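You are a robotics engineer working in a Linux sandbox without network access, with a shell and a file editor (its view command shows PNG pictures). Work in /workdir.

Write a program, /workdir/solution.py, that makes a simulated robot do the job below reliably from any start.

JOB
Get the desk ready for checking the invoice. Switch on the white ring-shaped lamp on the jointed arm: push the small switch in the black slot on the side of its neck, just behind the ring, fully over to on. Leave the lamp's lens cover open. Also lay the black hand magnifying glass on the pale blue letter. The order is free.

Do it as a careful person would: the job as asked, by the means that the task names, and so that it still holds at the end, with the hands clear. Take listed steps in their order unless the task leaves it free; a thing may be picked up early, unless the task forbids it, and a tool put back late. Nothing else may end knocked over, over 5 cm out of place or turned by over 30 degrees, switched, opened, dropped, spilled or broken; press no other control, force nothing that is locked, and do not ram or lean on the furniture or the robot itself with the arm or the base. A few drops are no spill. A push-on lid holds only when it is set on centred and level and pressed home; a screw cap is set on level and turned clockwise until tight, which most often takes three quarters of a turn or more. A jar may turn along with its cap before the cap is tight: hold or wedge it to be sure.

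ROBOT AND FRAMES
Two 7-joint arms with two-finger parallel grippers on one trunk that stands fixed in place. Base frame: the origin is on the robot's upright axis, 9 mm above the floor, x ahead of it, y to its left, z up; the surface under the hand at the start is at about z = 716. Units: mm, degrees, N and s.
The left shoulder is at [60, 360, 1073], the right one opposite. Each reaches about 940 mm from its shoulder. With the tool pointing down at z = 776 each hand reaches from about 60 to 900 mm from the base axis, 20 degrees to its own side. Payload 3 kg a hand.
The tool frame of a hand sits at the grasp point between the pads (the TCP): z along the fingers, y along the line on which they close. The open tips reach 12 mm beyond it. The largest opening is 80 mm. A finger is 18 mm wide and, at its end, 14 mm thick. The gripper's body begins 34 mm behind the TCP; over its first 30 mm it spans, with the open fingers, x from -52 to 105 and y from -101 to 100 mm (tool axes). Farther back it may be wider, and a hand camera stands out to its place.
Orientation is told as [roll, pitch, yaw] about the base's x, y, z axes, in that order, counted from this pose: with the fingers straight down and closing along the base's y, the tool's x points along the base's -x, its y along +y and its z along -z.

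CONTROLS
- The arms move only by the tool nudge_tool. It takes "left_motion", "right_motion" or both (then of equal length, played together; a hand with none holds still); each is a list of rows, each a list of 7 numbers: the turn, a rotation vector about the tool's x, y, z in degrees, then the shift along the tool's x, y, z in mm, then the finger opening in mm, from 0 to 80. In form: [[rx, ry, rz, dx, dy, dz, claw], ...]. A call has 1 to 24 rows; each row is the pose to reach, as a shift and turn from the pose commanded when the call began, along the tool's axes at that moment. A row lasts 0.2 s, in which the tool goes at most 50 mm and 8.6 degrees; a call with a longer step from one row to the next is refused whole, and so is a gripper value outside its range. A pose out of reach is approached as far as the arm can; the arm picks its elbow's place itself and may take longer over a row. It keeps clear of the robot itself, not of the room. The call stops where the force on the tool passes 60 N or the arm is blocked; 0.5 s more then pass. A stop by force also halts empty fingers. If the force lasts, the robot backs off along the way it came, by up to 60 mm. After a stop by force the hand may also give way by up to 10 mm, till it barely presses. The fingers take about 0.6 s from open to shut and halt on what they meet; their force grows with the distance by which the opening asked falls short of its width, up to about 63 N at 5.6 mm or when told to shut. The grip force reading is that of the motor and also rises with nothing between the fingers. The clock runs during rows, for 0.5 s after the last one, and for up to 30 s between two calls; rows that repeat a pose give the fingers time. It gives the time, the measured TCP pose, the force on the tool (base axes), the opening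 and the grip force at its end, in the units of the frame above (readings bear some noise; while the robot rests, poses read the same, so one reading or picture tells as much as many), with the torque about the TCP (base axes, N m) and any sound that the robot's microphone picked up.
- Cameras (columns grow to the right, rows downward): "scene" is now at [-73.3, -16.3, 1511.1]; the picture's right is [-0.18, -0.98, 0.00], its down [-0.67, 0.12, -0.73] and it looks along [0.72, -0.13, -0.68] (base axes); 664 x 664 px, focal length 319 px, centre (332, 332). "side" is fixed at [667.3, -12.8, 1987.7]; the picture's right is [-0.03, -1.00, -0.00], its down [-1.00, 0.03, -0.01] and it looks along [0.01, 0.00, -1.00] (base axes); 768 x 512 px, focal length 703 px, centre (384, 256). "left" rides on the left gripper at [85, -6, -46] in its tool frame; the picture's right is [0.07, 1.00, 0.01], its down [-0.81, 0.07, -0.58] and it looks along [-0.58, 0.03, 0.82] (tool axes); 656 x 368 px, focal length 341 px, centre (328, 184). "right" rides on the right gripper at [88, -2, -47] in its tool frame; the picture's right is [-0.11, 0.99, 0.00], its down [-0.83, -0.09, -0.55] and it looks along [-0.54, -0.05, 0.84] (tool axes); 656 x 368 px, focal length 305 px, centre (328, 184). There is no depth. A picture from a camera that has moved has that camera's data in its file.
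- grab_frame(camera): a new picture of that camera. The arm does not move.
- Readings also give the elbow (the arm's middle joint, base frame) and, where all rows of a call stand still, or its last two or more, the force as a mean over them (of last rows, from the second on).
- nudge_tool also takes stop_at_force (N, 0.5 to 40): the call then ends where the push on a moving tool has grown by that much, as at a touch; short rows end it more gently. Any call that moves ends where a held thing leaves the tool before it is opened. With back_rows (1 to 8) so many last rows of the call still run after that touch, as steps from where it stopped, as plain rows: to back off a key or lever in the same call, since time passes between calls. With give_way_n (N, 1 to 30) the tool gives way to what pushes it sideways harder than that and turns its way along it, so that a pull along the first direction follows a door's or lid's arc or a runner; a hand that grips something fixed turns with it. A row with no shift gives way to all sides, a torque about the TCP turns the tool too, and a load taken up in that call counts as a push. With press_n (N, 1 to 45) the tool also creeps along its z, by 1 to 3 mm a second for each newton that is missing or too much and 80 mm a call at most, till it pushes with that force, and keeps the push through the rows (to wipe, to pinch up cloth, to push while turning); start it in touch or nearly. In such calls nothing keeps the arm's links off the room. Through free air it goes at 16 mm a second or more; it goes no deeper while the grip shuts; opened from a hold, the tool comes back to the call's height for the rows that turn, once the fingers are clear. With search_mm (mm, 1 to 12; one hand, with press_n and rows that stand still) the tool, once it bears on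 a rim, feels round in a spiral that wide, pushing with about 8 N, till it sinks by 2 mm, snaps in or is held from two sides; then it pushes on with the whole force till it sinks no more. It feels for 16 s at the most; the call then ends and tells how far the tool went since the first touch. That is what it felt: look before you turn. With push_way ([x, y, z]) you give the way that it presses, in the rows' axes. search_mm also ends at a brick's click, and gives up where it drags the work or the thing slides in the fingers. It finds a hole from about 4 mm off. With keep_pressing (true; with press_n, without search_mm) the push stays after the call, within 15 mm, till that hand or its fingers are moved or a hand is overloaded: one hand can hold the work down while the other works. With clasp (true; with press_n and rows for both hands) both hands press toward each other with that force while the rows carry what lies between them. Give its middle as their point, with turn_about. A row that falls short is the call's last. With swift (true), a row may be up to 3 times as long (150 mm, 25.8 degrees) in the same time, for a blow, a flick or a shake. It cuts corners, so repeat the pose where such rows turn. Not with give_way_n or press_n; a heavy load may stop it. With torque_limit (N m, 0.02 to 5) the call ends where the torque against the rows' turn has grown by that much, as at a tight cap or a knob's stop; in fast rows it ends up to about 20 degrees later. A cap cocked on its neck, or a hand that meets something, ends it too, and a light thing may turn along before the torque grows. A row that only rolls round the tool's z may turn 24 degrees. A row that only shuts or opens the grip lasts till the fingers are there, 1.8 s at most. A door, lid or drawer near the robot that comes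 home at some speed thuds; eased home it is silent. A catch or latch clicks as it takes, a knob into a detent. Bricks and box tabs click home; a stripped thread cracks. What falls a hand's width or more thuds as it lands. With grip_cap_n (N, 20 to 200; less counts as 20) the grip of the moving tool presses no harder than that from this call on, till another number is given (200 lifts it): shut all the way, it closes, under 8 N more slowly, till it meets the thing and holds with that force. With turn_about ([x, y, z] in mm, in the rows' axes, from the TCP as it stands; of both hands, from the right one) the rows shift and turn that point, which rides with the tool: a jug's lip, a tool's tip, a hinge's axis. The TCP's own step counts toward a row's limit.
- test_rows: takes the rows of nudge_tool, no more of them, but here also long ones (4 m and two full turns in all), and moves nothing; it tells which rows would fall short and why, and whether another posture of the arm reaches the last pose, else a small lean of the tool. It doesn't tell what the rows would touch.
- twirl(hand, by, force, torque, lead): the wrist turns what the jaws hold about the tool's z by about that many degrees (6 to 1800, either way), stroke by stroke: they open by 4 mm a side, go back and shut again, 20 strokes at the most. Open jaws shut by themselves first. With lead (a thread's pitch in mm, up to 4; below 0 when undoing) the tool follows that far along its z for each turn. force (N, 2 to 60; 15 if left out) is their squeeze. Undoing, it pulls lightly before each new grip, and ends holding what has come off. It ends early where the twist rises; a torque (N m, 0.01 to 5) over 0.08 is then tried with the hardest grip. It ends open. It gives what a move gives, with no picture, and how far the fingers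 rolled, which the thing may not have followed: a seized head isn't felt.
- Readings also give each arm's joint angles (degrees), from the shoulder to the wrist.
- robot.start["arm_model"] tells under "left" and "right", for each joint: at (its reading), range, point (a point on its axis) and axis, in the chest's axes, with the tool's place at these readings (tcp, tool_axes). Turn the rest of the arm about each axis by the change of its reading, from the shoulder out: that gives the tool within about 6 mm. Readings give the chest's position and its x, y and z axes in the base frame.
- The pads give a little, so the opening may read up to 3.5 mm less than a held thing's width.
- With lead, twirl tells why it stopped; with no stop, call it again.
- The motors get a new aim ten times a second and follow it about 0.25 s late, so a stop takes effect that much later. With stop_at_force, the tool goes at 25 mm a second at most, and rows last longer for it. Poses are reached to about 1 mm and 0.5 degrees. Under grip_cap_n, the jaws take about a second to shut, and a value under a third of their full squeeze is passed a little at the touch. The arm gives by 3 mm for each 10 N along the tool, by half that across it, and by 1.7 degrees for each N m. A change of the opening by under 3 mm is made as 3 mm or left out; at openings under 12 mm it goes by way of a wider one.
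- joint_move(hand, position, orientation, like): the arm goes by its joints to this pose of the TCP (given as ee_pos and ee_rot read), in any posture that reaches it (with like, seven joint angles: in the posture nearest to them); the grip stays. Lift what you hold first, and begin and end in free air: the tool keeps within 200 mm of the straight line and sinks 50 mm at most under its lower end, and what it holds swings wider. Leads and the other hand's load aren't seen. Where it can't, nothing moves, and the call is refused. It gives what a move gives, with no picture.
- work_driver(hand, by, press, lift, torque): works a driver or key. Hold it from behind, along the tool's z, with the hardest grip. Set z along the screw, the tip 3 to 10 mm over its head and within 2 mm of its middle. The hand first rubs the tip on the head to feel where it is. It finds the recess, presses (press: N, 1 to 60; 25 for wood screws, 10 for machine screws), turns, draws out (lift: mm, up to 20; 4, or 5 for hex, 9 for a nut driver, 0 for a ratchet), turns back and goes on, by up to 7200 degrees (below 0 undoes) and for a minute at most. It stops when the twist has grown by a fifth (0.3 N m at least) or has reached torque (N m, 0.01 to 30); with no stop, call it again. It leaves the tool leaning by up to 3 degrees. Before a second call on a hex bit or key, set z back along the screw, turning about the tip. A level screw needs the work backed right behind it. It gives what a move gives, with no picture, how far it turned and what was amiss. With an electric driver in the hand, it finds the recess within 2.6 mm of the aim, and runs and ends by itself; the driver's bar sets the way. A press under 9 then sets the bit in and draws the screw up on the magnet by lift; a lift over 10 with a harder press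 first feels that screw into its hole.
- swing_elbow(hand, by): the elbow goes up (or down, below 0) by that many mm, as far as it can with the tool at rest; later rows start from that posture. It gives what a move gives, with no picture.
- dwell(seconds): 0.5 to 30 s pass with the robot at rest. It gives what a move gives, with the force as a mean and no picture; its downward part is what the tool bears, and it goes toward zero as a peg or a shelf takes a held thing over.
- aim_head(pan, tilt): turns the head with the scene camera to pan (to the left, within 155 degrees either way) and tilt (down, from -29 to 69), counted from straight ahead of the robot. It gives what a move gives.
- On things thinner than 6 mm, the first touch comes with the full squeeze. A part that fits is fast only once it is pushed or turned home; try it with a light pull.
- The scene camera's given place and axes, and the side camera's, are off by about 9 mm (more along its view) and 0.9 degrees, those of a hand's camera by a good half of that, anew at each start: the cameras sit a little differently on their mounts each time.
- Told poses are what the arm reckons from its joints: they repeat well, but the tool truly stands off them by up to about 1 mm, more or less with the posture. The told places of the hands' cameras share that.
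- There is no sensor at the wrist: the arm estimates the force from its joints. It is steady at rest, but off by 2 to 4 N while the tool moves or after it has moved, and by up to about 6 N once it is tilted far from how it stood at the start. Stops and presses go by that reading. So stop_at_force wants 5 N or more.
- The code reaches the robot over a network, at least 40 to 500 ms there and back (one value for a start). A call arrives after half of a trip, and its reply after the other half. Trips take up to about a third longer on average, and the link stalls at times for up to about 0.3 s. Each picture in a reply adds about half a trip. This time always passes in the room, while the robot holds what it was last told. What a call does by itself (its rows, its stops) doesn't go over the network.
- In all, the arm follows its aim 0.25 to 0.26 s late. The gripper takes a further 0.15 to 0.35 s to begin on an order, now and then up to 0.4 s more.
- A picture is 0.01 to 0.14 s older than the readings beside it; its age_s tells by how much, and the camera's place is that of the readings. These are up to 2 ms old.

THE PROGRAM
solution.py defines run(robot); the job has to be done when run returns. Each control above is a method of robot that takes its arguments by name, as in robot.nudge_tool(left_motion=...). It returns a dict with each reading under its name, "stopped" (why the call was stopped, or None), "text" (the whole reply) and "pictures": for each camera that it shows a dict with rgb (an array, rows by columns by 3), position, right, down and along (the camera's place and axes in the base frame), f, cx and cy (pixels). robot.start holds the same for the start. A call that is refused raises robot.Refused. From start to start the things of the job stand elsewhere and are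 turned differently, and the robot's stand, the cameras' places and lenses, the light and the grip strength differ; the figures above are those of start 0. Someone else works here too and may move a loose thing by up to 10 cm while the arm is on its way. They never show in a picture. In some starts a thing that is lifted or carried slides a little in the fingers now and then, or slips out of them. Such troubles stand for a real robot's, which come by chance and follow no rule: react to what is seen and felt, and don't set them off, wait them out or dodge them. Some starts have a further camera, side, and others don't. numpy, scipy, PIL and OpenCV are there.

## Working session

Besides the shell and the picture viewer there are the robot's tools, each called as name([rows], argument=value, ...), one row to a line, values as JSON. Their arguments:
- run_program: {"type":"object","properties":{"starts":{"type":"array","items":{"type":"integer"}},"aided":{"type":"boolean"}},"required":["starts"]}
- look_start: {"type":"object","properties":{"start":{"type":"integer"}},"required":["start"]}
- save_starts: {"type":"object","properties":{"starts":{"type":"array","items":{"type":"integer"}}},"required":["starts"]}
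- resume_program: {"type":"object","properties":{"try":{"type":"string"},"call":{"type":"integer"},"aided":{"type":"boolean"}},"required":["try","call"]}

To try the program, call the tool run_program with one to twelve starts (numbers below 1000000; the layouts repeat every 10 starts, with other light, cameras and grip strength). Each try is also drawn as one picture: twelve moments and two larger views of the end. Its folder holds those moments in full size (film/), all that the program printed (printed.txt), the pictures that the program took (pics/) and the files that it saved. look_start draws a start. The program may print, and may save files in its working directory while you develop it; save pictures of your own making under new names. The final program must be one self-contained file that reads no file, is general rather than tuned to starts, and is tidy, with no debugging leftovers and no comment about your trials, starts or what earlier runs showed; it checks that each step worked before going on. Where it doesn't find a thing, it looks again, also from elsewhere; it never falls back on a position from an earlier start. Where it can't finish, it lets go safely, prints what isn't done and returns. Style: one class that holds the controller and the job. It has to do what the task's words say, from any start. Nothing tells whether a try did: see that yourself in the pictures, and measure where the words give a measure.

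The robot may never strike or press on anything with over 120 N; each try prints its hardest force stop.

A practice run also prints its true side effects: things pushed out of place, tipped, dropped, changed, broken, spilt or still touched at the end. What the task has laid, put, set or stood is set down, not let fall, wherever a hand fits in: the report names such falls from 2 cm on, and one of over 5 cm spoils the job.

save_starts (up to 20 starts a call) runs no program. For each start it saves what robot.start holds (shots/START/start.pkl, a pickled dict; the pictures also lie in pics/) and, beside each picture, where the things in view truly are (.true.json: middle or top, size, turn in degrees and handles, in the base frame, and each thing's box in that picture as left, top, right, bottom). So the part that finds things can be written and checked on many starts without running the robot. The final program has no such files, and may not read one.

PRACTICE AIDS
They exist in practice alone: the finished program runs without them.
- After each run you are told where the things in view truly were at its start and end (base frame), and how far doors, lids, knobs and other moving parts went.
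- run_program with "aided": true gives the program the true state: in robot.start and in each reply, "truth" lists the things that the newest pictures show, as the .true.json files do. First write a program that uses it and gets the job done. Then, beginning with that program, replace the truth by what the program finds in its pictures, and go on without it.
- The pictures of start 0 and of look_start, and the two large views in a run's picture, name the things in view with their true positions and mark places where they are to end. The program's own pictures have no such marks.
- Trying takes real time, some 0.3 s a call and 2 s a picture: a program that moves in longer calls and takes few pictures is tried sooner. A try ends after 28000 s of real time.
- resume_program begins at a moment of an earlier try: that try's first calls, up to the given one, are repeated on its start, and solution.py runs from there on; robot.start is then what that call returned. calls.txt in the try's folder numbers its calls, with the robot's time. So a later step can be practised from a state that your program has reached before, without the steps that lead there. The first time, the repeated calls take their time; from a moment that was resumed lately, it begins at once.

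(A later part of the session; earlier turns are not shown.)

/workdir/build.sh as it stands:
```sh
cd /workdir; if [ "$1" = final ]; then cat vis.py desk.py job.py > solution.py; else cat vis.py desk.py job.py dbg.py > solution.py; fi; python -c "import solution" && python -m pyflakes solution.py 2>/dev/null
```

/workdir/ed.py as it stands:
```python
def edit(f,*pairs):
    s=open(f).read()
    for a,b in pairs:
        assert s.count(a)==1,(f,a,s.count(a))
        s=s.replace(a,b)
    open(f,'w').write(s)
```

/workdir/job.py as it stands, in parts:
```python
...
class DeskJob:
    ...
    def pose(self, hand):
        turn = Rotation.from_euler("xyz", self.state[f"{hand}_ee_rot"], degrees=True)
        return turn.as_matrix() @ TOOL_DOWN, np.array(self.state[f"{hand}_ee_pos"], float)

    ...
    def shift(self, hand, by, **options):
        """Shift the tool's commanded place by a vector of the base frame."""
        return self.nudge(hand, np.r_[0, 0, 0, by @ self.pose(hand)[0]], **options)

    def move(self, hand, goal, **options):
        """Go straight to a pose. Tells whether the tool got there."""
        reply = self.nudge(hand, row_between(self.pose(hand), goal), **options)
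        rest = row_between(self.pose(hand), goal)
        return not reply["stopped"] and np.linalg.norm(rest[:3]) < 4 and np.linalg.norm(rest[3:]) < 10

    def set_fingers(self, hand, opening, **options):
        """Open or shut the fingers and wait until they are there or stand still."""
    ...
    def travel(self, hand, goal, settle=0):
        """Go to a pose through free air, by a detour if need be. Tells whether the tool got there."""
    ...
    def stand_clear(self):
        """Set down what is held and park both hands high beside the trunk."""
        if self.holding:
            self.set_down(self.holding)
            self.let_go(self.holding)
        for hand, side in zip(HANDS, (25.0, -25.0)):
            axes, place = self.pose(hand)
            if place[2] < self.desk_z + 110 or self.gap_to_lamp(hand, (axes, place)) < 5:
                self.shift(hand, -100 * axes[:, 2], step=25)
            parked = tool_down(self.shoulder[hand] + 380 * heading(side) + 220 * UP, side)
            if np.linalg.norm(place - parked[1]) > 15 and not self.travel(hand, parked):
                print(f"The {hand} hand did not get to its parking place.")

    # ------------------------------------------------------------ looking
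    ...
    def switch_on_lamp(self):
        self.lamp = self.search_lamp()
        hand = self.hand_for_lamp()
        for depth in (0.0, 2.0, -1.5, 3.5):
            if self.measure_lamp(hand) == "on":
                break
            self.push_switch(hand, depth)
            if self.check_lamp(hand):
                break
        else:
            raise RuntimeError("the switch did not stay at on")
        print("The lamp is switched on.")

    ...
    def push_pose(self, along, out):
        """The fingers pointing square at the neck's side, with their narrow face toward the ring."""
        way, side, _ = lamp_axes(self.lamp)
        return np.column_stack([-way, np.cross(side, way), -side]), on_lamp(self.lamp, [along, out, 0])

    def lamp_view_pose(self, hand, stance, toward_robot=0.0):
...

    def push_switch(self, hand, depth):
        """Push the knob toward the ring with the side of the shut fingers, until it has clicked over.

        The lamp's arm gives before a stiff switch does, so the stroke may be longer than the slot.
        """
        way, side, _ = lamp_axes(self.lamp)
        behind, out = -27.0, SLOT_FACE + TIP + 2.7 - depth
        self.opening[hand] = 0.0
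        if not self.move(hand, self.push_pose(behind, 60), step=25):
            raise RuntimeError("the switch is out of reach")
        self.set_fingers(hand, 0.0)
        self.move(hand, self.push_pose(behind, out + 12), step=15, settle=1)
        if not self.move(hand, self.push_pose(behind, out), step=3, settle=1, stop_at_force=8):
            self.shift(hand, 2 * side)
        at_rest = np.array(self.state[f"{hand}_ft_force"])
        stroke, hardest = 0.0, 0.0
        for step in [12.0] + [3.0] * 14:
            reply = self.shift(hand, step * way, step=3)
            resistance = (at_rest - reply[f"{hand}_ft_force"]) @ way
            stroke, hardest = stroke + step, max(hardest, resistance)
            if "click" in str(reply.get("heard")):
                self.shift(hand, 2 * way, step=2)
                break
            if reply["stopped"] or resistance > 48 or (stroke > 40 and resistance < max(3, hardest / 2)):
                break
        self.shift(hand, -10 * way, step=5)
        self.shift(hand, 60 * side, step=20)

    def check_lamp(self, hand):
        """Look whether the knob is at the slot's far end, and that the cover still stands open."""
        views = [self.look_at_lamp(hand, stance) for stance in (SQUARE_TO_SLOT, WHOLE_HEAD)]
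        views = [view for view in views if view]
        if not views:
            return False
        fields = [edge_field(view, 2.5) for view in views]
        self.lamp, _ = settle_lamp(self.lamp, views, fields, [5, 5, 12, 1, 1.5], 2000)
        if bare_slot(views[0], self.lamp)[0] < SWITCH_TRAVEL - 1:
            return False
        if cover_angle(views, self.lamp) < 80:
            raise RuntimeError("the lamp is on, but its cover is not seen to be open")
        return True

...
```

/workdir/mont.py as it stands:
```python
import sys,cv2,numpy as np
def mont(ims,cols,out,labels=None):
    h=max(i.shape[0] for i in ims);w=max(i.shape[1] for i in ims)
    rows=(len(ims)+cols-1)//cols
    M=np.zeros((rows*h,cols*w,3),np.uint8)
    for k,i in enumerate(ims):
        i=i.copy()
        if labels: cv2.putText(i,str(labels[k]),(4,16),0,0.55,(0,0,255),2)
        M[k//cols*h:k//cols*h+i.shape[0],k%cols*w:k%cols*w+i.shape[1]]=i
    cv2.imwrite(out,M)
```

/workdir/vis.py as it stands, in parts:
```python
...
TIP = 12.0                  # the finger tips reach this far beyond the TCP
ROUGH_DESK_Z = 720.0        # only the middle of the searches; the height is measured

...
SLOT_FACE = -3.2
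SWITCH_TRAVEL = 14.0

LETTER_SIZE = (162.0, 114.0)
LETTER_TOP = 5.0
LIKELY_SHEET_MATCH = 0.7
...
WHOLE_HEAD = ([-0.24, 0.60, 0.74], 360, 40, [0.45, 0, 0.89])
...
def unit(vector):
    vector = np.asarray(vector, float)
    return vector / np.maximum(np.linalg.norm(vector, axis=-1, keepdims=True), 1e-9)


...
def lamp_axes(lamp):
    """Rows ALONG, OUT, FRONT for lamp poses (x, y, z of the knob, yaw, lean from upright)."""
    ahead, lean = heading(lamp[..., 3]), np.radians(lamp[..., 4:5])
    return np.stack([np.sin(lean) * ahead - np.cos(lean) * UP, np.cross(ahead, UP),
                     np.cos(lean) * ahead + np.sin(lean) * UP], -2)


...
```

```bash
cd /workdir && cat desk.py; cat ts.py; cat sh.py; cat ed.py; ls runs
```

```text
# ---------------------------------------------------------------- the desk

def desk_patch(middle, half, step):
    """A level square of points about middle; its columns run along x and its rows along y."""
    steps = np.arange(-half, half + step / 2, step)
    x, y = np.meshgrid(steps, steps)
    return middle + np.dstack([x, y, np.zeros_like(x)])


def from_above(view, patch):
    """The picture's colours on a level patch, and which of its points are seen."""
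    pixels = project(view, patch)
    return sample(view.rgb, pixels), sample(view.valid, pixels) > 0.99


def closed(image, size):
    """The image without its dark marks that are narrower than size."""
    return cv2.morphologyEx(image, cv2.MORPH_CLOSE, cv2.getStructuringElement(cv2.MORPH_ELLIPSE, (size, size)))


def surface_height(first, second, middle):
    """The height at which two views of the flat things about middle agree best."""
    heights, agreement = middle[2] + np.arange(-30, 31), []
    for height in heights:
        patch = desk_patch(np.r_[middle[:2], height], 80, 2)
        (a, seen_a), (b, seen_b) = from_above(first, patch), from_above(second, patch)
        seen = ndimage.binary_erosion(seen_a & seen_b, iterations=6, border_value=1)
        a, b = (np.tanh((blur(image, 1) - blur(image, 3))[seen] / 10) for image in (a, b))
        agreement.append((a * b).sum() / np.sqrt((a * a).sum() * (b * b).sum() + 1))
    return heights[np.argmax(agreement)] if max(agreement) > 0.4 else None


def thin_dark(view, patch, step):
    """From 0 to 1: how far each point belongs to a narrow black thing, its highlights included."""
    rgb, seen = from_above(view, patch)
    light = rgb.max(2) * seen
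    darkness = 1 - (light + 10) / (closed(light, int(22 / step) * 2 + 1) + 10)
    tint = np.ptp(rgb, axis=2) / (light + 30)
    dark = np.clip((darkness - 0.15) / 0.3, 0, 1) * np.clip((0.42 - tint) / 0.15, 0, 1) * seen
    return closed(dark, int(8 / step) * 2 + 1), seen.astype(np.float32)


def find_glass(view, middle, half):
    """The best match of a black rim with a handle in a square of the desk, or None."""
    step = 2.0
    patch = desk_patch(middle + GLASS_MID_HEIGHT * UP, half, step)
    dark, seen = thin_dark(view, patch, step)

    def at(image, points):
        return sample(image, (points - patch[0, 0])[..., :2] / step)

    radius = np.linalg.norm(desk_patch(np.zeros(3), 64, step), axis=2)
    rim, hole, around = np.abs(radius - 40) < 5, radius < 26, np.abs(radius - 59) < 5
    kernel = rim / rim.sum() - 0.7 * hole / hole.sum() - 0.7 * around / around.sum()
    response = cv2.filter2D(dark, -1, kernel, borderType=cv2.BORDER_CONSTANT)
    peaks = np.argwhere((response == ndimage.maximum_filter(response, 15)) & (response > 0.15))
    ways = heading(np.arange(0.0, 360.0, 2.0))
    best = None
    for peak in sorted(map(tuple, peaks), key=lambda peak: -response[peak])[:12]:
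        ring = patch[peak]
        spokes = ring + ways[:, None] * np.arange(62, 125, 4)[:, None]
        across = np.cross(UP, ways)[:, None]
        spoke_match = (np.mean([at(dark, spokes + side * across) for side in (-6, 0, 6)], 0)
                       - np.mean([at(dark, spokes + side * across) for side in (-28, 28)], 0)).mean(1)
        way = ways[spoke_match.argmax()]
        rim_match = at(dark, ring + ways[:, None] * np.arange(34, 47, 2)[:, None]).max(1).mean()
        match = min(spoke_match.max(), rim_match, 2 * response[peak])
        if match < LEAST_GLASS_MATCH or (best and match <= best.match):
            continue
        local = grid(np.arange(60, 125, 2), np.arange(-20, 21, 1))
        points = local @ np.array([way, np.cross(UP, way)])
        way = unit(at(dark, ring + points) @ points)
        lengths = np.arange(110, 180)
        axis = ring + lengths[:, None] * way
        end = lengths[np.cumsum((at(dark, axis) - 0.5) * at(seen, axis) + 1e-3 * (lengths < 150)).argmax()]
        best = SimpleNamespace(ring=ring - GLASS_MID_HEIGHT * UP, way=way, match=match, length=end + 42.0)
        best.middle = best.ring + (end - best.length / 2) * way
    return best


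def gap_to_glass(glass, points):
    """The level distance of points from the magnifier's rim and handle; below zero on them."""
    along, across = (points - glass.ring) @ glass.way, (points - glass.ring) @ np.cross(UP, glass.way)
    beyond_handle = along - np.clip(along, 50, glass.length - 54)
    return np.minimum(np.abs(np.hypot(along, across) - 39) - 4, np.hypot(beyond_handle, across) - 9)


def glass_in_place(view, glass):
    """Whether rim and handle, as far as a close picture shows them, are dark where they are expected."""
    spokes = heading(angle_of(glass.way) + np.arange(22.5, 340.0, 15.0))
    handle = np.arange(56, glass.length - 52, 4)[:, None] * glass.way
    across = np.broadcast_to(np.cross(UP, glass.way), handle.shape)
    points = glass.ring + GLASS_MID_HEIGHT * UP + np.vstack([39 * spokes, handle, handle])
    cuts = points[:, None] + np.vstack([spokes, across, -across])[:, None] * np.arange(-10, 26)[:, None]
    rgb, seen = from_above(view, cuts)
    light = (rgb.max(2) * seen)[seen[:, :26].all(1)]
    return len(light) > 3 and np.mean(light[:, :21].min(1) < 0.65 * light[:, 23:].max(1)) > 0.75


def letter_evidence(view, patch, glass):
    """Maps of a patch: its colours, where they count, and where paper, print and pattern are."""
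    rgb, seen = from_above(view, patch)
    covered = seen & (gap_to_glass(glass, patch) < 11) if glass else np.zeros_like(seen)
    known = ndimage.binary_erosion(seen, iterations=2) & ~covered
    clean = closed(rgb, 5)
    light = clean.max(2)
    warmth = (clean[..., 0] - clean[..., 2]) / (clean[..., 0] + clean[..., 2] + 10)
    bright = np.percentile(light[seen], 85) + 1
    wood = np.percentile(warmth[seen & (light + 1 > 0.6 * bright)], 75)
    paper = np.clip((wood - 0.09 - warmth) / 0.06, 0, 1) * np.clip((light / bright - 0.55) / 0.15, 0, 1)
    on_paper = ndimage.binary_erosion(known & (paper > 0.5), iterations=2)
    gx, gy = gradients(rgb[..., 0] / bright)
    xx, yy, xy = (blur(product, 1.5) for product in (gx * gx, gy * gy, gx * gy))
    corners = np.sqrt(np.maximum(xx + yy - np.hypot(xx - yy, 2 * xy), 0) / 2)
    ink = np.clip((corners - 0.008) / 0.012, 0, 1) * on_paper
    hue_slope = np.linalg.norm(np.dstack(gradients(blur(np.diff(rgb, axis=2) / bright, 1.5))), axis=2)
    pattern = np.clip((hue_slope - 0.005) / 0.005, 0, 1) * (1 - ink) * ndimage.binary_erosion(on_paper, iterations=2)
    return np.dstack([rgb * 200 / bright, known, paper * known + covered, ink, pattern]).astype(np.float32)


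def find_sheets(view, middle, half, glass=None):
    """The plain, printed, letter-sized sheets in a square of the desk; glass may lie on them."""
    step = 2.0
    patch = desk_patch(middle, half, step)
    if from_above(view, patch)[1].mean() < 0.02:
        return []
    evidence = letter_evidence(view, patch, glass)
    size = len(patch)
    length, width = (int(side / step / 2) * 2 + 1 for side in LETTER_SIZE)
    inner, outer = (length - 6, width - 6), (length + 12, width + 12)

    def box(image, columns, rows):
        return cv2.blur(image, (columns, rows), borderType=cv2.BORDER_CONSTANT)

    def two_sides(slope, run, extent, shift, axis):
        strength = (box(slope, *run) ** 2).sum(2)
        side = ndimage.maximum_filter1d(box(strength / (strength + 9), *extent), 3, axis)
        return np.roll(side, shift, axis) + np.roll(side, -shift, axis)

    sheets = []
    for turn in np.arange(0.0, 180.0, 3.0):
        matrix = cv2.getRotationMatrix2D(((size - 1) / 2,) * 2, turn, 1.0)
        rgb = cv2.warpAffine(evidence[..., :3], matrix, (size, size))
        known, paper, ink, pattern = cv2.split(cv2.warpAffine(evidence[..., 3:], matrix, (size, size)))
        gx, gy = (slope * (known * (1 - ink))[..., None] for slope in gradients(rgb))
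        outline = (two_sides(gx, (1, 11), (1, width - 8), length // 2, 1)
                   + two_sides(gy, (11, 1), (length - 8, 1), width // 2, 0)) / 4
        ink_within, ink_near = (box(ink, *extent) * extent[0] * extent[1] for extent in (inner, outer))
        match = (outline + 0.6 * (2 * ink_within - ink_near) / (ink_near + 150)
                 - 2.0 * (1 - box(paper, *inner)) - 1.5 * box(pattern, *inner))
        for row, column in np.argwhere((match == cv2.dilate(match, np.ones((25, 25)))) & (match > 0.2)):
            offset = step * cv2.invertAffineTransform(matrix) @ [column, row, 1]
            sheets.append(SimpleNamespace(middle=patch[0, 0] + np.r_[offset, 0], way=heading(turn),
                                          match=match[row, column]))
    return best_apart(sheets)


def best_apart(sheets):
    """Of overlapping sheets only the best match, the best first."""
    kept = []
    for sheet in sorted(sheets, key=lambda sheet: -sheet.match):
        if all(level_distance(sheet.middle, other.middle) > 110 for other in kept):
            kept.append(sheet)
    return kept


def blueness(view, sheet):
    """How far blue outweighs red on a sheet; nan where the view doesn't show it.

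    Overexposed paper has no tint, so only what isn't clipped counts: at worst the fringes of the print.
    """
    points = laid_out(grid(np.arange(-70, 71), np.arange(-46, 47)), sheet.middle, angle_of(sheet.way))
    pixels = np.unique(np.round(project(view, points)), axis=0)
    rgb, seen = sample(view.rgb, pixels), sample(view.valid, pixels) > 0.99
    usable = rgb[seen & (rgb.max(1) < 245)]
    if seen.mean() < 0.5 or len(usable) < 30:
        return np.nan
    red, _, blue = usable[usable.max(1) >= np.percentile(usable.max(1), 40)].T
    return np.median((blue - red) / (blue + red + 10))


def bluest(sheets, views):
    """The sheet that is the bluest over the views of one camera; a poor match counts against it."""
    tints = np.ma.masked_invalid([[blueness(view, sheet) for view in views] for sheet in sheets])
    doubts = np.array([max(1.0 - sheet.match, 0.0) for sheet in sheets])
    return sheets[np.argmax(tints.mean(1).filled(-1.0) - 0.15 * doubts)]


def clutter_mask(view):
    """Where a picture shows neither wood nor paper."""
    red, green, blue = cv2.split(blur(view.rgb, 1.0))
    light = np.maximum(np.maximum(red, green), blue)
    coloured = light - np.minimum(np.minimum(red, green), blue) > 0.3 * light
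    wooden = (red > green) & (green - blue > 0.12 * (red - blue))
    return ((coloured | (light < 0.55 * np.median(light))) & ~(coloured & wooden)).astype(np.float32)


def room_on_desk(views, middle, glass, heights):
    """A function giving the level distance of points from whatever may stand up to these heights."""
    step = 4.0
    patch = desk_patch(middle, 500, step)
    masks = [clutter_mask(view) for view in views]
    taken = np.zeros(patch.shape[:2], bool)
    for height in heights:
        seen, free = np.zeros_like(taken), np.zeros_like(taken)
        for view, mask in zip(views, masks):
            pixels = project(view, patch + height * UP)
            visible = sample(view.valid, pixels) > 0.99
            seen |= visible
            free |= visible & ~ndimage.binary_dilation(sample(mask, pixels) > 0.5)
        taken |= seen & ~free
    taken &= gap_to_glass(glass, patch) > 24
    taken &= level_distance(patch, glass.ring) > 40
    taken[0, 0] = True
    room = (ndimage.distance_transform_edt(~taken) - ndimage.distance_transform_edt(taken)) * step
    return lambda points: sample(room.astype(np.float32), (points - patch[0, 0])[..., :2] / step)


def on_sheet(sheet, points):
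    """Level places of points along and across a sheet, from its middle."""
    return (points - sheet.middle) @ np.array([sheet.way, np.cross(UP, sheet.way)]).T


def laid_out(shape, places, angles):
    """A flat shape (along, across) set at each of the places, turned by each of the angles."""
    ways = heading(np.asarray(angles, float))[..., None, :]
    return np.asarray(places)[..., None, :] + shape[:, :1] * ways + shape[:, 1:2] * np.cross(UP, ways)
import sys,re
# compact trace summary
for r in sys.argv[1:]:
    out=[]
    for l in open(f'runs/{r}/trace.txt'):
        l=l.rstrip()
        if l.startswith('  test') and 'every row' not in l: out.append('T!')
        elif l.startswith('  nudge') and 'stopped' in l and 'as much as was asked' not in l: out.append('STOP['+l.split('stopped')[1][:70]+']')
        elif l.startswith('  nudge') and re.search(r'\] (\w+) ',l.split(' q')[1]) and 'stopped' not in l: out.append('<'+l.split(']')[-1].strip()+'>')
        elif l.startswith('  aim'): out.append('aim')
        elif not l.startswith(' '):
            n,_,v=l.partition(' -> ')
            if n=='find_lamp': out.append('L'+v.split(',')[-1][:-1])
            elif n=='refine_lamp': out.append('fit'+'/'.join(re.findall(r'(?:slot|head)=([\d.]+)',v)))
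            elif n=='camera_shift': out.append('cs'+v.replace(' ',''))
            elif n=='find_sheets': out.append('S'+'/'.join(re.findall(r'match=([\d.]+)',v)[:3]))
            elif n=='find_glass': out.append('g'+''.join(re.findall(r'match=([\d.]+)',v)))
            elif n in('bare_slot','cover_angle','lower_to_touch','surface_height'): out.append(n[:4]+v.replace('.00',''))
            elif n in('glass_in_place','pick_up','check_lamp'): out.append(n[:5]+':'+v[0])
            elif n in('find_letter','review_letter','measure_glass','plan_transfer'): out.append('|'+n[0]+n.split('_')[1][0].upper()+'|')
    print(r,' '.join(out))
import sys
from dl import *
from mont import mont
ims=[];lab=[]
for a in sys.argv[2:]:
    r,ks=a.split(':'); L=load(r)
    for k in ks.split(','):
        im=L[int(k)]['pic']['rgb'][...,::-1]; ims.append(cv2.resize(im,(492,276),interpolation=cv2.INTER_AREA)); lab.append(f'{r}#{k}')
mont(ims,int(sys.argv[1]),'v/a.png',lab)
def edit(f,*pairs):
    s=open(f).read()
    for a,b in pairs:
        assert s.count(a)==1,(f,a,s.count(a))
        s=s.replace(a,b)
    open(f,'w').write(s)
002_start0
003_start0
003_start5
004_start0
004_start4
004_start8
005_start1
005_start2
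005_start3
005_start8
006_start12
006_start13
006_start14
006_start15
006_start16
006_start17
007_start0
008_start1
008_start2
008_start3
008_start4
008_start5
008_start6
008_start7
008_start8
008_start9
009_start10
009_start14
009_start16
009_start17
009_start3
009_start4
010_start10
011_start10
```

View /workdir/start0/pics/000_scene.png

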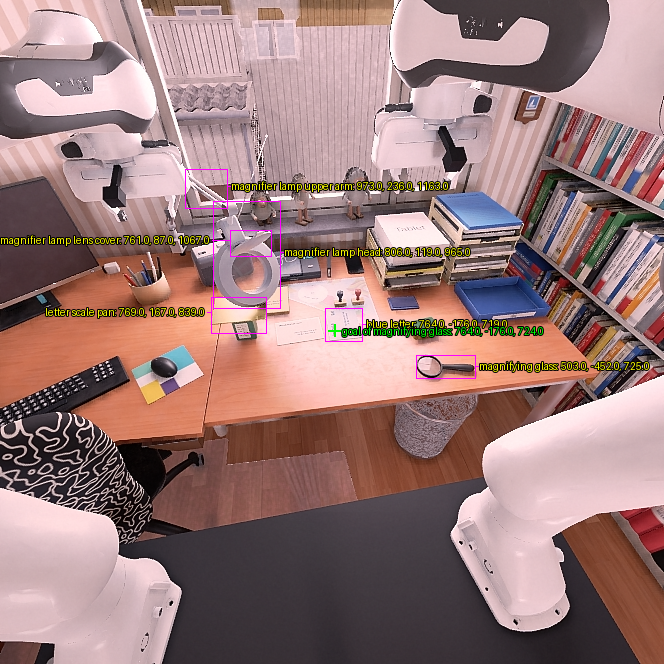

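```bash
cd /workdir && cat runs/011_start10/printed.txt; grep -n "" runs/011_start10/trace.txt | cut -c1-230 | sed -n 20,80p
```

```text
-2:4,-2 1:6,-5 3:7,-5 5:7,-5 8:7,-6 10:8,-7 12:8,-6 12:13,-6 13:17,-8 13:22,-7 17:20,-9 19:20,-12 27:11,-14* 27:17,-14 27:21,-16 27:25,-18 27:30,-19 27:34,-21 28:40,-21 28:42,-23 None 12.8
Not done: switching on the lamp with its cover left open (end).
The left hand did not get to its parking place.
The left hand did not get to its parking place.
20:  grab left #4
21:refine_lamp -> {lamp=[833.4, 173.9, 1075.1, -144.8, 27.0] error=[9.5, -4.5, 5.1, 0.4, -0.4, 0.4] slot=1.00 head=0.53}
22:bare_slot -> (0.00,14.00)
23:measure_lamp -> off
24:  nudge_tool 26.3 left [799.5, 223.1, 1076.1] [89.2, 63.3, -145.8] F[-0.7, -1.1, 3.4] w28.2 q[10, 28, -11, 102, 117, 66, 74]  
25:  nudge_tool 27.3 left [799.4, 223.1, 1076.1] [89.4, 63.4, -145.5] F[-0.7, -1.4, 3.6] w28.2 q[10, 28, -11, 102, 117, 66, 73]  
26:  nudge_tool 28.8 left [820.8, 193.3, 1077.4] [90.7, 62.7, -143.9] F[-1.4, -2.0, 3.3] w28.2 q[11, 31, -10, 96, 119, 63, 75]  
27:  nudge_tool 30.5 left [827.6, 183.9, 1077.4] [90.1, 63.1, -145.0] F[-1.2, -0.1, 2.3] w28.2 q[12, 32, -9, 94, 119, 62, 75]  
28:  nudge_tool 31.9 left [827.6, 184.0, 1077.3] [90.1, 63.1, -144.9] F[-1.3, 0.2, 2.5] w12.8 q[12, 32, -9, 94, 119, 62, 75]  
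29:  nudge_tool 32.8 left [827.5, 184.0, 1077.3] [90.1, 63.1, -144.9] F[-1.3, 0.1, 2.5] w12.8 q[12, 32, -9, 94, 119, 62, 75]  
30:  grab left #5
31:  nudge_tool 34.3 left [827.5, 183.9, 1077.1] [90.1, 63.1, -144.9] F[-1.5, 0.5, 7.2] w12.8 q[12, 33, -9, 94, 119, 62, 75]  
32:  nudge_tool 35.5 left [826.7, 183.5, 1074.5] [90.1, 63.4, -144.9] F[-2.4, -0.9, 9.5] w12.8 q[12, 33, -9, 94, 119, 62, 75]  
33:  nudge_tool 36.6 left [826.0, 183.4, 1072.0] [90.2, 63.6, -144.9] F[-1.3, -2.5, 10.6] w12.8 q[11, 33, -9, 94, 119, 63, 74]  
34:  nudge_tool 37.7 left [825.8, 183.0, 1069.8] [90.2, 63.8, -144.8] F[-2.5, -0.3, 10.5] w12.8 q[11, 33, -9, 94, 119, 63, 74]  
35:  nudge_tool 38.9 left [825.1, 182.3, 1067.5] [90.2, 63.9, -144.7] F[-2.8, -1.9, 11.9] w12.8 q[11, 33, -9, 95, 119, 63, 73]  
36:  nudge_tool 40.0 left [824.6, 182.2, 1065.2] [90.2, 64.0, -144.8] F[-3.4, -1.3, 12.4] w12.8 q[11, 33, -9, 95, 119, 63, 73]  
37:  nudge_tool 40.9 left [824.0, 181.7, 1063.0] [90.2, 64.0, -144.7] F[-0.9, -3.0, 11.9] w12.8 q[11, 33, -9, 95, 120, 63, 72]  
38:  nudge_tool 42.0 left [824.0, 181.6, 1062.9] [90.3, 63.9, -144.7] F[0.8, -1.2, 16.7] w12.8 q[11, 33, -9, 95, 120, 63, 73]  
39:  nudge_tool 43.2 left [823.9, 181.6, 1062.7] [90.3, 63.9, -144.6] F[0.3, -1.1, 21.5] w12.8 q[11, 33, -9, 95, 120, 63, 73]  
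40:  nudge_tool 44.2 left [824.0, 181.5, 1062.2] [90.4, 63.8, -144.5] F[3.7, -1.6, 24.9] w12.8 q[11, 33, -9, 95, 120, 63, 73]  
41:  nudge_tool 45.3 left [822.6, 180.5, 1058.3] [90.6, 63.7, -144.3] F[-0.2, -0.5, 24.3] w12.8 q[11, 33, -8, 95, 120, 63, 72]  
42:  nudge_tool 46.5 left [821.5, 179.7, 1056.6] [90.7, 63.7, -144.2] F[-2.4, -0.8, 26.0] w12.8 q[11, 34, -8, 96, 120, 63, 72]  
43:  nudge_tool 47.6 left [819.3, 177.4, 1049.8] [91.6, 63.5, -143.6] F[-8.2, -3.3, 18.8] w12.8 q[11, 34, -8, 96, 121, 64, 71] click 
44:  nudge_tool 48.5 left [819.3, 177.3, 1049.8] [91.5, 63.5, -143.6] F[-5.3, -3.3, 23.5] w12.8 q[11, 34, -8, 96, 121, 64, 71]  
45:  nudge_tool 49.7 left [819.3, 177.3, 1049.7] [91.6, 63.5, -143.6] F[-5.5, -1.8, 28.3] w12.8 q[11, 34, -8, 96, 121, 64, 71]  
46:  nudge_tool 50.6 left [819.4, 177.1, 1049.6] [91.6, 63.5, -143.5] F[-6.2, -1.5, 33.2] w12.8 q[11, 34, -8, 96, 121, 64, 71]  
47:  nudge_tool 51.7 left [819.3, 177.0, 1049.5] [91.7, 63.4, -143.4] F[-3.6, -1.6, 37.9] w12.8 q[11, 34, -8, 96, 121, 64, 71]  
48:  nudge_tool 52.8 left [819.3, 176.9, 1049.3] [92.2, 63.5, -143.0] F[-4.5, -1.3, 42.5] w12.8 q[11, 34, -8, 96, 121, 64, 71]  
49:  nudge_tool 53.8 left [818.8, 176.6, 1048.8] [92.8, 63.5, -142.4] F[-1.6, -0.2, 47.0] w12.8 q[11, 34, -8, 96, 121, 64, 70]  
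50:  nudge_tool 54.9 left [818.7, 176.4, 1048.5] [93.3, 63.5, -142.0] F[-2.5, -0.2, 50.2] w12.8 q[11, 34, -8, 96, 122, 64, 70]  
51:  grab left #6
52:  nudge_tool 56.2 left [818.5, 176.3, 1048.3] [93.4, 63.4, -141.9] F[-4.6, -1.3, 42.2] w12.8 q[11, 34, -8, 96, 122, 64, 70]  
53:  nudge_tool 58.5 left [818.6, 176.2, 1048.6] [93.4, 63.4, -141.9] F[-0.6, -1.8, 3.7] w29.8 q[10, 34, -7, 96, 122, 64, 70]  
54:  nudge_tool 60.0 left [783.3, 226.7, 1025.3] [89.5, 63.1, -145.3] F[0.1, -2.0, 3.0] w29.8 q[7, 30, -8, 106, 118, 69, 68]  
55:  test left hand would fall short: row 1, 2 (row 1: joint 5, 6 at its end (1 is at the shoulder); short by 119.0 mm and 54.0 degrees; another posture of the arm reaches the last pose)
56:  test left hand would fall short: row 1, 2 (row 1: joint 5, 6 at its end (1 is at the shoulder); short by 222.0 mm and 59.0 degrees; another posture of the arm reaches the last pose)
57:  test left hand would fall short: row 1, 2 (row 1: joint 5, 6 at its end (1 is at the shoulder); short by 119.0 mm and 54.0 degrees; another posture of the arm reaches the last pose)
58:  test left hand would fall short: row 1, 2 (row 1: joint 5, 6 at its end (1 is at the shoulder); short by 222.0 mm and 59.0 degrees; another posture of the arm reaches the last pose)
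```

```bash
cd /workdir && ls runs/011_start10 runs/011_start10/*/ | head -60; cat dl.py; cat pf.py
```

```text
runs/011_start10:
calls.txt
film
film.png
log.pkl
pics
printed.txt
solution.py
trace.txt

runs/011_start10/film/:
00_0s.png
01_5s.png
02_6s.png
03_11s.png
04_19s.png
05_26s.png
06_38s.png
07_43s.png
08_49s.png
09_54s.png
10_60s.png
11_61s.png

runs/011_start10/pics/:
000_left.json
000_left.png
000_right.json
000_right.png
000_scene.json
000_scene.png
000_side.json
000_side.png
006_scene.json
006_scene.png
011_left.json
011_left.png
014_left.json
014_left.png
018_left.json
018_left.png
021_left.json
021_left.png
030_left.json
030_left.png
055_left.json
055_left.png
import pickle,cv2,numpy as np,json,glob
from scipy.spatial.transform import Rotation as Rot
R0=np.diag([-1.,1,-1]); Z=np.array([0,0,1.])
def load(r):
    L=pickle.load(open(f'runs/{r}/log.pkl','rb'))
    for e in L:
        if e['pic']['rgb'].ndim!=3: e['pic']['rgb']=cv2.imdecode(e['pic']['rgb'],1)
        h=e['cam']
        if h in('left','right'):
            e['R']=Rot.from_euler('xyz',e['state'][h+'_ee_rot'],degrees=True).as_matrix()@R0; e['p']=np.array(e['state'][h+'_ee_pos'])
    return L
def shot(s):
    d=pickle.load(open(f'shots/{s}/start.pkl','rb')); T={}
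    for f in glob.glob(f'shots/{s}/pics/*.true.json'):
        for t in json.load(open(f))['things']: T[t['name']]=t
    return d,T
def lamp_truth(T):
    cv=T.get('magnifier lamp lens cover'); sw=T.get('magnifier lamp switch')
    if cv: n=np.array(cv['axis']); n/=np.linalg.norm(n); u=np.cross(Z,n)
    else: u=np.array([*sw['axis'][:2],0]); u/=np.linalg.norm(u)
    if sw: c=np.array(sw['centre'])-sw['now']*(.453*u-.8915*Z)
    else: c=np.array(cv['pivot'])-56.8*u+32.2*n+54*Z
    return np.r_[c,np.degrees(np.arctan2(u[1],u[0]))%360,27.]
def axes(yaw,tilt):
    y,t=np.radians([yaw,tilt]); u=np.array([np.cos(y),np.sin(y),0])
    return np.c_[np.sin(t)*u-np.cos(t)*Z,np.cross(u,Z),np.cos(t)*u+np.sin(t)*Z]
import sys,re,numpy as np
from dl import axes
# force along the slot against travel, for each push
for r in sys.argv[1:]:
    on=False
    for l in open(f'runs/{r}/trace.txt'):
        m=re.match(r'(?:refine_lamp -> \{lamp=|fit_lamp -> \()(\[.*?\])',l)
        if m: L=eval(m[1]); A=axes(L[3],L[4]); on=True; o=[]; F0=None
        if on and l.startswith('  nudge'):
            p,_,F=[np.array(eval(x)) for x in re.findall(r'\[.*?\]',l)[:3]]; q=(p-L[:3])@A
            if q[1]<20:
                F0=F if F0 is None else F0; f=(F0-F)@A; o.append(f"{q[0]:.0f}:{f[0]:.0f}"+('*' if 'click' in l else ''))
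        if l.startswith('push_switch'): on=False; print(r,' '.join(o))
```

```bash
cd /workdir && cp job.py job_v2.py && python - <<'EOF'
from ed import edit
s=open('job.py').read()
a=s.index('    def push_switch(self'); b=s.index('    def check_lamp(self')
new='''    def push_switch(self, hand, behind, depth):
        """Shut the finger tips on the knob, or this far behind it, and push it toward the ring.

        The push slants away from the ring's front, so that it does not tilt the head.
        """
        way, side, front = lamp_axes(self.lamp)
        out = SLOT_FACE + TIP + 2.7 - depth
        self.opening[hand] = KNOB_OPENING
        if not self.move(hand, self.push_pose(-behind, 60), step=25):
            raise RuntimeError("the switch is out of reach")
        self.set_fingers(hand, KNOB_OPENING)
        self.move(hand, self.push_pose(-behind, out + 12), step=15, settle=1)
        if not self.move(hand, self.push_pose(-behind, out), step=3, settle=1, stop_at_force=8):
            self.shift(hand, 2 * side)
        self.set_fingers(hand, 0.0)
        if behind > KNOB_WIDTH or abs(self.state[f"{hand}_width"] - KNOB_WIDTH) < 4:
            self.push_to_click(hand, unit(way - 0.27 * front), behind + SWITCH_TRAVEL + 22)
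        self.set_fingers(hand, KNOB_OPENING)
        self.shift(hand, 60 * side, step=20)

    def push_to_click(self, hand, way, farthest):
        """Push in short steps to a little beyond the click, and then ease off.

        The lamp's arm gives before a stiff switch does, so the stroke may be longer than the slot.
        """
        start, at_rest = self.pose(hand)[1], np.array(self.state[f"{hand}_ft_force"])
        steps_left = 24
        while steps_left:
            reply = self.shift(hand, 3 * way, step=3)
            steps_left = min(steps_left - 1, 2 if "click" in str(reply.get("heard")) else 24)
            resistance = (at_rest - reply[f"{hand}_ft_force"]) @ way
            if reply["stopped"] or resistance > 48 or (self.pose(hand)[1] - start) @ way > farthest:
                break
        for _ in range(4):
            resistance = (at_rest - self.state[f"{hand}_ft_force"]) @ way
            if resistance > 7:
                self.shift(hand, -ARM_GIVE * (resistance - 4) * way, step=5)

'''
open('job.py','w').write(s[:a]+new+s[b:])
edit('job.py',
 ('''        for depth in (0.0, 2.0, -1.5, 3.5):
''','''        for behind, depth in ((2, 0), (2, 2), (24, 0), (24, 2)):
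'''),
 ('self.push_switch(hand, depth)','self.push_switch(hand, behind, depth)'),
 ('''            if np.linalg.norm(place - parked[1]) > 15 and not self.travel(hand, parked):
                print(f"The {hand} hand did not get to its parking place.")
''','''            routes = [[parked]] if self.lamp is None else [[parked], [self.lamp_view_pose(hand, WHOLE_HEAD), parked]]
            if np.linalg.norm(place - parked[1]) > 15 and \\
                    not any(all(self.travel(hand, pose) for pose in route) for route in routes):
                print(f"The {hand} hand did not get to its parking place.")
'''))
edit('vis.py',('SWITCH_TRAVEL = 14.0\n','SWITCH_TRAVEL = 14.0\nKNOB_WIDTH = 13.0\nKNOB_OPENING = 28.0\n'),
 ('ROUGH_DESK_Z = 720.0 ','ARM_GIVE = 0.5              # at least this many mm for each newton\nROUGH_DESK_Z = 720.0 '))
EOF
sh build.sh
```

```text
(no output)
```

run_program(starts=[10,8,1,4,2,5])

```text
start 10: the program ran to its end; ended at 135 s after 100 calls; force stops 0; side effects: none; picture: runs/012_start10/film.png
truly, at the start (base frame, mm): magnifier lamp switch middle [833.0, 175.0, 1076.0], slid to 0.0 (shut 0.0, open 14.0); magnifying glass middle [503.0, -453.0, 725.0], turned 75.0 degrees; blue letter middle [764.0, -176.0, 719.0], turned -2.0 degrees; magnifier lamp lens cover middle [762.0, 85.0, 1067.0], turned to 104.6 degrees (shut 0.0, open 110.0); magnifier lamp head middle [807.0, 117.0, 965.0], turned to 10.0 degrees (shut -80.0, open 40.0); magnifier lamp upper arm middle [974.0, 235.0, 1163.0], turned to -15.0 degrees (shut -15.0, open 85.0)
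truly, at the end (base frame, mm): magnifier lamp switch middle [825.0, 167.0, 1048.0], slid to 14.0 (shut 0.0, open 14.0); magnifying glass middle [767.0, -177.0, 729.0], turned 48.0 degrees; blue letter middle [768.0, -173.0, 719.0], turned 0.0 degrees
truly, parts that move: magnifier lamp switch slides from 0 (shut) to 14 (open) mm: 0 at the start, 0 to 14 on the way, 14 at the end; magnifier lamp lens cover turns from 0 (shut) to 110 (open) degrees: 104.6 at the start, 104.2 to 104.6 on the way, 104.2 at the end; magnifier lamp head turns from -80 (shut) to 40 (open) degrees: 10 at the start, 9.3 to 10 on the way, 9.3 at the end; magnifier lamp upper arm turns from -15 (shut) to 85 (open) degrees: -15 at the start, -15 to -14.9 on the way, -14.9 at the end; letter scale pan slides from -2 (shut) to 52 (open) mm: 35.7 at the start, 35.7 to 52 on the way, 52 at the end; radio power switch slides from 0 (shut) to 14 (open) mm: 0 at the start, 0 to 0 on the way, 0 at the end; radio volume dial turns from 0 (shut) to 240 (open) degrees: 0 at the start, 0 to 0 on the way, 0 at the end; radio tuning dial turns from 0 (shut) to 280 (open) degrees: 35 at the start, 35 to 35 on the way, 35 at the end
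The lamp is switched on.
The magnifying glass lies on the blue letter.

start 8: the program ran to its end; ended at 109 s after 98 calls; force stops 0; side effects: none; picture: runs/012_start8/film.png
truly, at the start (base frame, mm): magnifier lamp switch middle [900.0, 68.0, 1082.0], slid to 0.0 (shut 0.0, open 14.0); magnifying glass middle [579.0, -380.0, 731.0], turned -148.0 degrees; blue letter middle [806.0, -308.0, 725.0], turned -94.0 degrees; magnifier lamp lens cover middle [826.0, -19.0, 1073.0], turned to 104.4 degrees (shut 0.0, open 110.0); magnifier lamp head middle [873.0, 12.0, 971.0], turned to 10.0 degrees (shut -80.0, open 40.0)
truly, at the end (base frame, mm): magnifier lamp switch middle [892.0, 62.0, 1054.0], slid to 14.0 (shut 0.0, open 14.0); magnifying glass middle [808.0, -313.0, 735.0], turned -90.0 degrees; blue letter middle [810.0, -306.0, 725.0], turned -91.0 degrees
truly, parts that move: magnifier lamp switch slides from 0 (shut) to 14 (open) mm: 0 at the start, 0 to 14 on the way, 14 at the end; magnifier lamp lens cover turns from 0 (shut) to 110 (open) degrees: 104.4 at the start, 104.1 to 104.4 on the way, 104.1 at the end; magnifier lamp head turns from -80 (shut) to 40 (open) degrees: 10 at the start, 9.7 to 10 on the way, 9.7 at the end; magnifier lamp upper arm turns from -15 (shut) to 85 (open) degrees: -15 at the start, -15 to -14.9 on the way, -14.9 at the end; letter scale pan slides from -2 (shut) to 52 (open) mm: 35.4 at the start, 35.4 to 52 on the way, 52 at the end; radio power switch slides from 0 (shut) to 14 (open) mm: 0 at the start, 0 to 0 on the way, 0 at the end; radio volume dial turns from 0 (shut) to 240 (open) degrees: 0 at the start, 0 to 0 on the way, 0 at the end; radio tuning dial turns from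 0 (shut) to 280 (open) degrees: 35 at the start, 35 to 35 on the way, 35 at the end
The lamp is switched on.
The magnifying glass lies on the blue letter.

start 1: the program ran to its end; ended at 108 s after 98 calls; force stops 0; side effects: none; picture: runs/012_start1/film.png
truly, at the start (base frame, mm): magnifier lamp switch middle [875.0, 113.0, 1087.0], slid to 0.0 (shut 0.0, open 14.0); magnifying glass middle [667.0, -386.0, 737.0], turned 98.0 degrees; blue letter middle [808.0, -316.0, 730.0], turned -7.0 degrees
truly, at the end (base frame, mm): magnifier lamp switch middle [867.0, 106.0, 1060.0], slid to 14.0 (shut 0.0, open 14.0); magnifying glass middle [791.0, -308.0, 741.0], turned 143.0 degrees; blue letter middle [810.0, -314.0, 730.0], turned -6.0 degrees
truly, parts that move: magnifier lamp switch slides from 0 (shut) to 14 (open) mm: 0 at the start, 0 to 14 on the way, 14 at the end; magnifier lamp lens cover turns from 0 (shut) to 110 (open) degrees: 104.9 at the start, 104.6 to 104.9 on the way, 104.6 at the end; magnifier lamp head turns from -80 (shut) to 40 (open) degrees: 10 at the start, 9.8 to 10 on the way, 9.8 at the end; magnifier lamp upper arm turns from -15 (shut) to 85 (open) degrees: -15 at the start, -15 to -14.9 on the way, -15 at the end; letter scale pan slides from -2 (shut) to 52 (open) mm: 35.9 at the start, 35.9 to 52 on the way, 52 at the end; radio power switch slides from 0 (shut) to 14 (open) mm: 0 at the start, 0 to 0 on the way, 0 at the end; radio volume dial turns from 0 (shut) to 240 (open) degrees: 0 at the start, 0 to 0 on the way, 0 at the end; radio tuning dial turns from 0 (shut) to 280 (open) degrees: 35 at the start, 35 to 35 on the way, 35 at the end
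The lamp is switched on.
The magnifying glass lies on the blue letter.

start 4: the program ran to its end; ended at 132 s after 89 calls; force stops 0; side effects: none; picture: runs/012_start4/film.png
truly, at the start (base frame, mm): magnifying glass middle [167.0, -816.0, 738.0], turned -139.0 degrees; blue letter middle [394.0, -767.0, 732.0], turned -36.0 degrees; magnifier lamp lens cover middle [627.0, -512.0, 1083.0], turned to 107.0 degrees (shut 0.0, open 110.0)
truly, at the end (base frame, mm): magnifier lamp switch middle [728.0, -490.0, 1062.0], slid to 14.0 (shut 0.0, open 14.0); magnifying glass middle [399.0, -765.0, 743.0], turned -96.0 degrees; blue letter middle [397.0, -768.0, 732.0], turned -35.0 degrees; magnifier lamp lens cover middle [623.0, -511.0, 1066.0], turned to 106.6 degrees (shut 0.0, open 110.0); small cabinet door middle [540.0, 817.0, 1079.0], turned to 10.3 degrees (shut 0.0, open 95.0); magnifier lamp head middle [679.0, -517.0, 963.0], turned to 9.8 degrees (shut -80.0, open 40.0)
truly, parts that move: magnifier lamp lens cover turns from 0 (shut) to 110 (open) degrees: 107 at the start, 106.6 to 107 on the way, 106.6 at the end; small cabinet door turns from 0 (shut) to 95 (open) degrees: 10.3 at the start, 10.3 to 10.3 on the way, 10.3 at the end; magnifier lamp head turns from -80 (shut) to 40 (open) degrees: 10 at the start, 9.8 to 10 on the way, 9.8 at the end; magnifier lamp upper arm turns from -15 (shut) to 85 (open) degrees: -15 at the start, -15 to -14.9 on the way, -14.9 at the end; letter scale pan slides from -2 (shut) to 52 (open) mm: 35.9 at the start, 35.9 to 52 on the way, 52 at the end; magnifier lamp switch slides from 0 (shut) to 14 (open) mm: 0 at the start, 0 to 14 on the way, 14 at the end; radio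 power switch slides from 0 (shut) to 14 (open) mm: 0 at the start, 0 to 0 on the way, 0 at the end; radio volume dial turns from 0 (shut) to 240 (open) degrees: 0 at the start, 0 to 0 on the way, 0 at the end
The lamp is switched on.
The magnifying glass lies on the blue letter.

start 2: the program ran to its end; ended at 121 s after 90 calls; force stops 0; side effects: none; picture: runs/012_start2/film.png
truly, at the start (base frame, mm): magnifier lamp switch middle [801.0, 269.0, 1079.0], slid to 0.0 (shut 0.0, open 14.0); magnifying glass middle [533.0, -310.0, 729.0], turned 1.0 degrees; blue letter middle [765.0, -128.0, 722.0], turned -92.0 degrees; magnifier lamp lens cover middle [740.0, 171.0, 1070.0], turned to 103.6 degrees (shut 0.0, open 110.0); magnifier lamp upper arm middle [934.0, 344.0, 1166.0], turned to -15.0 degrees (shut -15.0, open 85.0); magnifier lamp head middle [783.0, 208.0, 969.0], turned to 10.0 degrees (shut -80.0, open 40.0); letter scale pan middle [740.0, 247.0, 843.0], slid to 35.9 (shut -2.0, open 52.0)
truly, at the end (base frame, mm): magnifier lamp switch middle [797.0, 263.0, 1062.0], slid to 14.0 (shut 0.0, open 14.0); magnifying glass middle [771.0, -128.0, 733.0], turned 60.0 degrees; blue letter middle [768.0, -127.0, 722.0], turned -90.0 degrees
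truly, parts that move: magnifier lamp switch slides from 0 (shut) to 14 (open) mm: 0 at the start, 0 to 14 on the way, 14 at the end; magnifier lamp lens cover turns from 0 (shut) to 110 (open) degrees: 103.6 at the start, 103.4 to 103.6 on the way, 103.4 at the end; magnifier lamp upper arm turns from -15 (shut) to 85 (open) degrees: -15 at the start, -15 to -14.9 on the way, -14.9 at the end; magnifier lamp head turns from -80 (shut) to 40 (open) degrees: 10 at the start, 10 to 10 on the way, 10 at the end; letter scale pan slides from -2 (shut) to 52 (open) mm: 35.9 at the start, 35.9 to 41.3 on the way, 41.3 at the end; radio power switch slides from 0 (shut) to 14 (open) mm: 0 at the start, 0 to 0 on the way, 0 at the end; radio volume dial turns from 0 (shut) to 240 (open) degrees: 0 at the start, 0 to 0 on the way, 0 at the end; radio tuning dial turns from 0 (shut) to 280 (open) degrees: 35 at the start, 35 to 35 on the way, 35 at the end
The lamp is switched on.
The magnifying glass lies on the blue letter.

start 5: the program ran to its end; ended at 242 s after 216 calls; force stops 0; side effects: none; picture: runs/012_start5/film.png
truly, at the start (base frame, mm): magnifier lamp switch middle [695.0, 299.0, 1087.0], slid to 0.0 (shut 0.0, open 14.0); magnifying glass middle [404.0, -172.0, 737.0], turned 153.0 degrees; blue letter middle [653.0, -80.0, 730.0], turned 89.0 degrees; magnifier lamp lens cover middle [630.0, 205.0, 1078.0], turned to 104.3 degrees (shut 0.0, open 110.0); magnifier lamp upper arm middle [833.0, 367.0, 1174.0], turned to -15.0 degrees (shut -15.0, open 85.0); magnifier lamp head middle [674.0, 240.0, 976.0], turned to 10.0 degrees (shut -80.0, open 40.0)
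truly, at the end (base frame, mm): magnifier lamp switch middle [691.0, 292.0, 1069.0], slid to 14.0 (shut 0.0, open 14.0); magnifying glass middle [638.0, -84.0, 741.0], turned -89.0 degrees; blue letter middle [655.0, -79.0, 730.0], turned 90.0 degrees; magnifier lamp lens cover middle [630.0, 202.0, 1072.0], turned to 104.1 degrees (shut 0.0, open 110.0)
truly, parts that move: magnifier lamp switch slides from 0 (shut) to 14 (open) mm: 0 at the start, 0 to 14 on the way, 14 at the end; magnifier lamp lens cover turns from 0 (shut) to 110 (open) degrees: 104.3 at the start, 104.1 to 104.3 on the way, 104.1 at the end; magnifier lamp upper arm turns from -15 (shut) to 85 (open) degrees: -15 at the start, -15 to -14.9 on the way, -14.9 at the end; magnifier lamp head turns from -80 (shut) to 40 (open) degrees: 10 at the start, 10 to 10 on the way, 10 at the end; letter scale pan slides from -2 (shut) to 52 (open) mm: 35.9 at the start, 35.9 to 42.3 on the way, 42.3 at the end; radio power switch slides from 0 (shut) to 14 (open) mm: 0 at the start, 0 to 0 on the way, 0 at the end; radio volume dial turns from 0 (shut) to 240 (open) degrees: 0 at the start, 0 to 0 on the way, 0 at the end; radio tuning dial turns from 0 (shut) to 280 (open) degrees: 35 at the start, 35 to 35 on the way, 35 at the end
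The lamp is switched on.
The magnifying glass lies on the blue letter.
```

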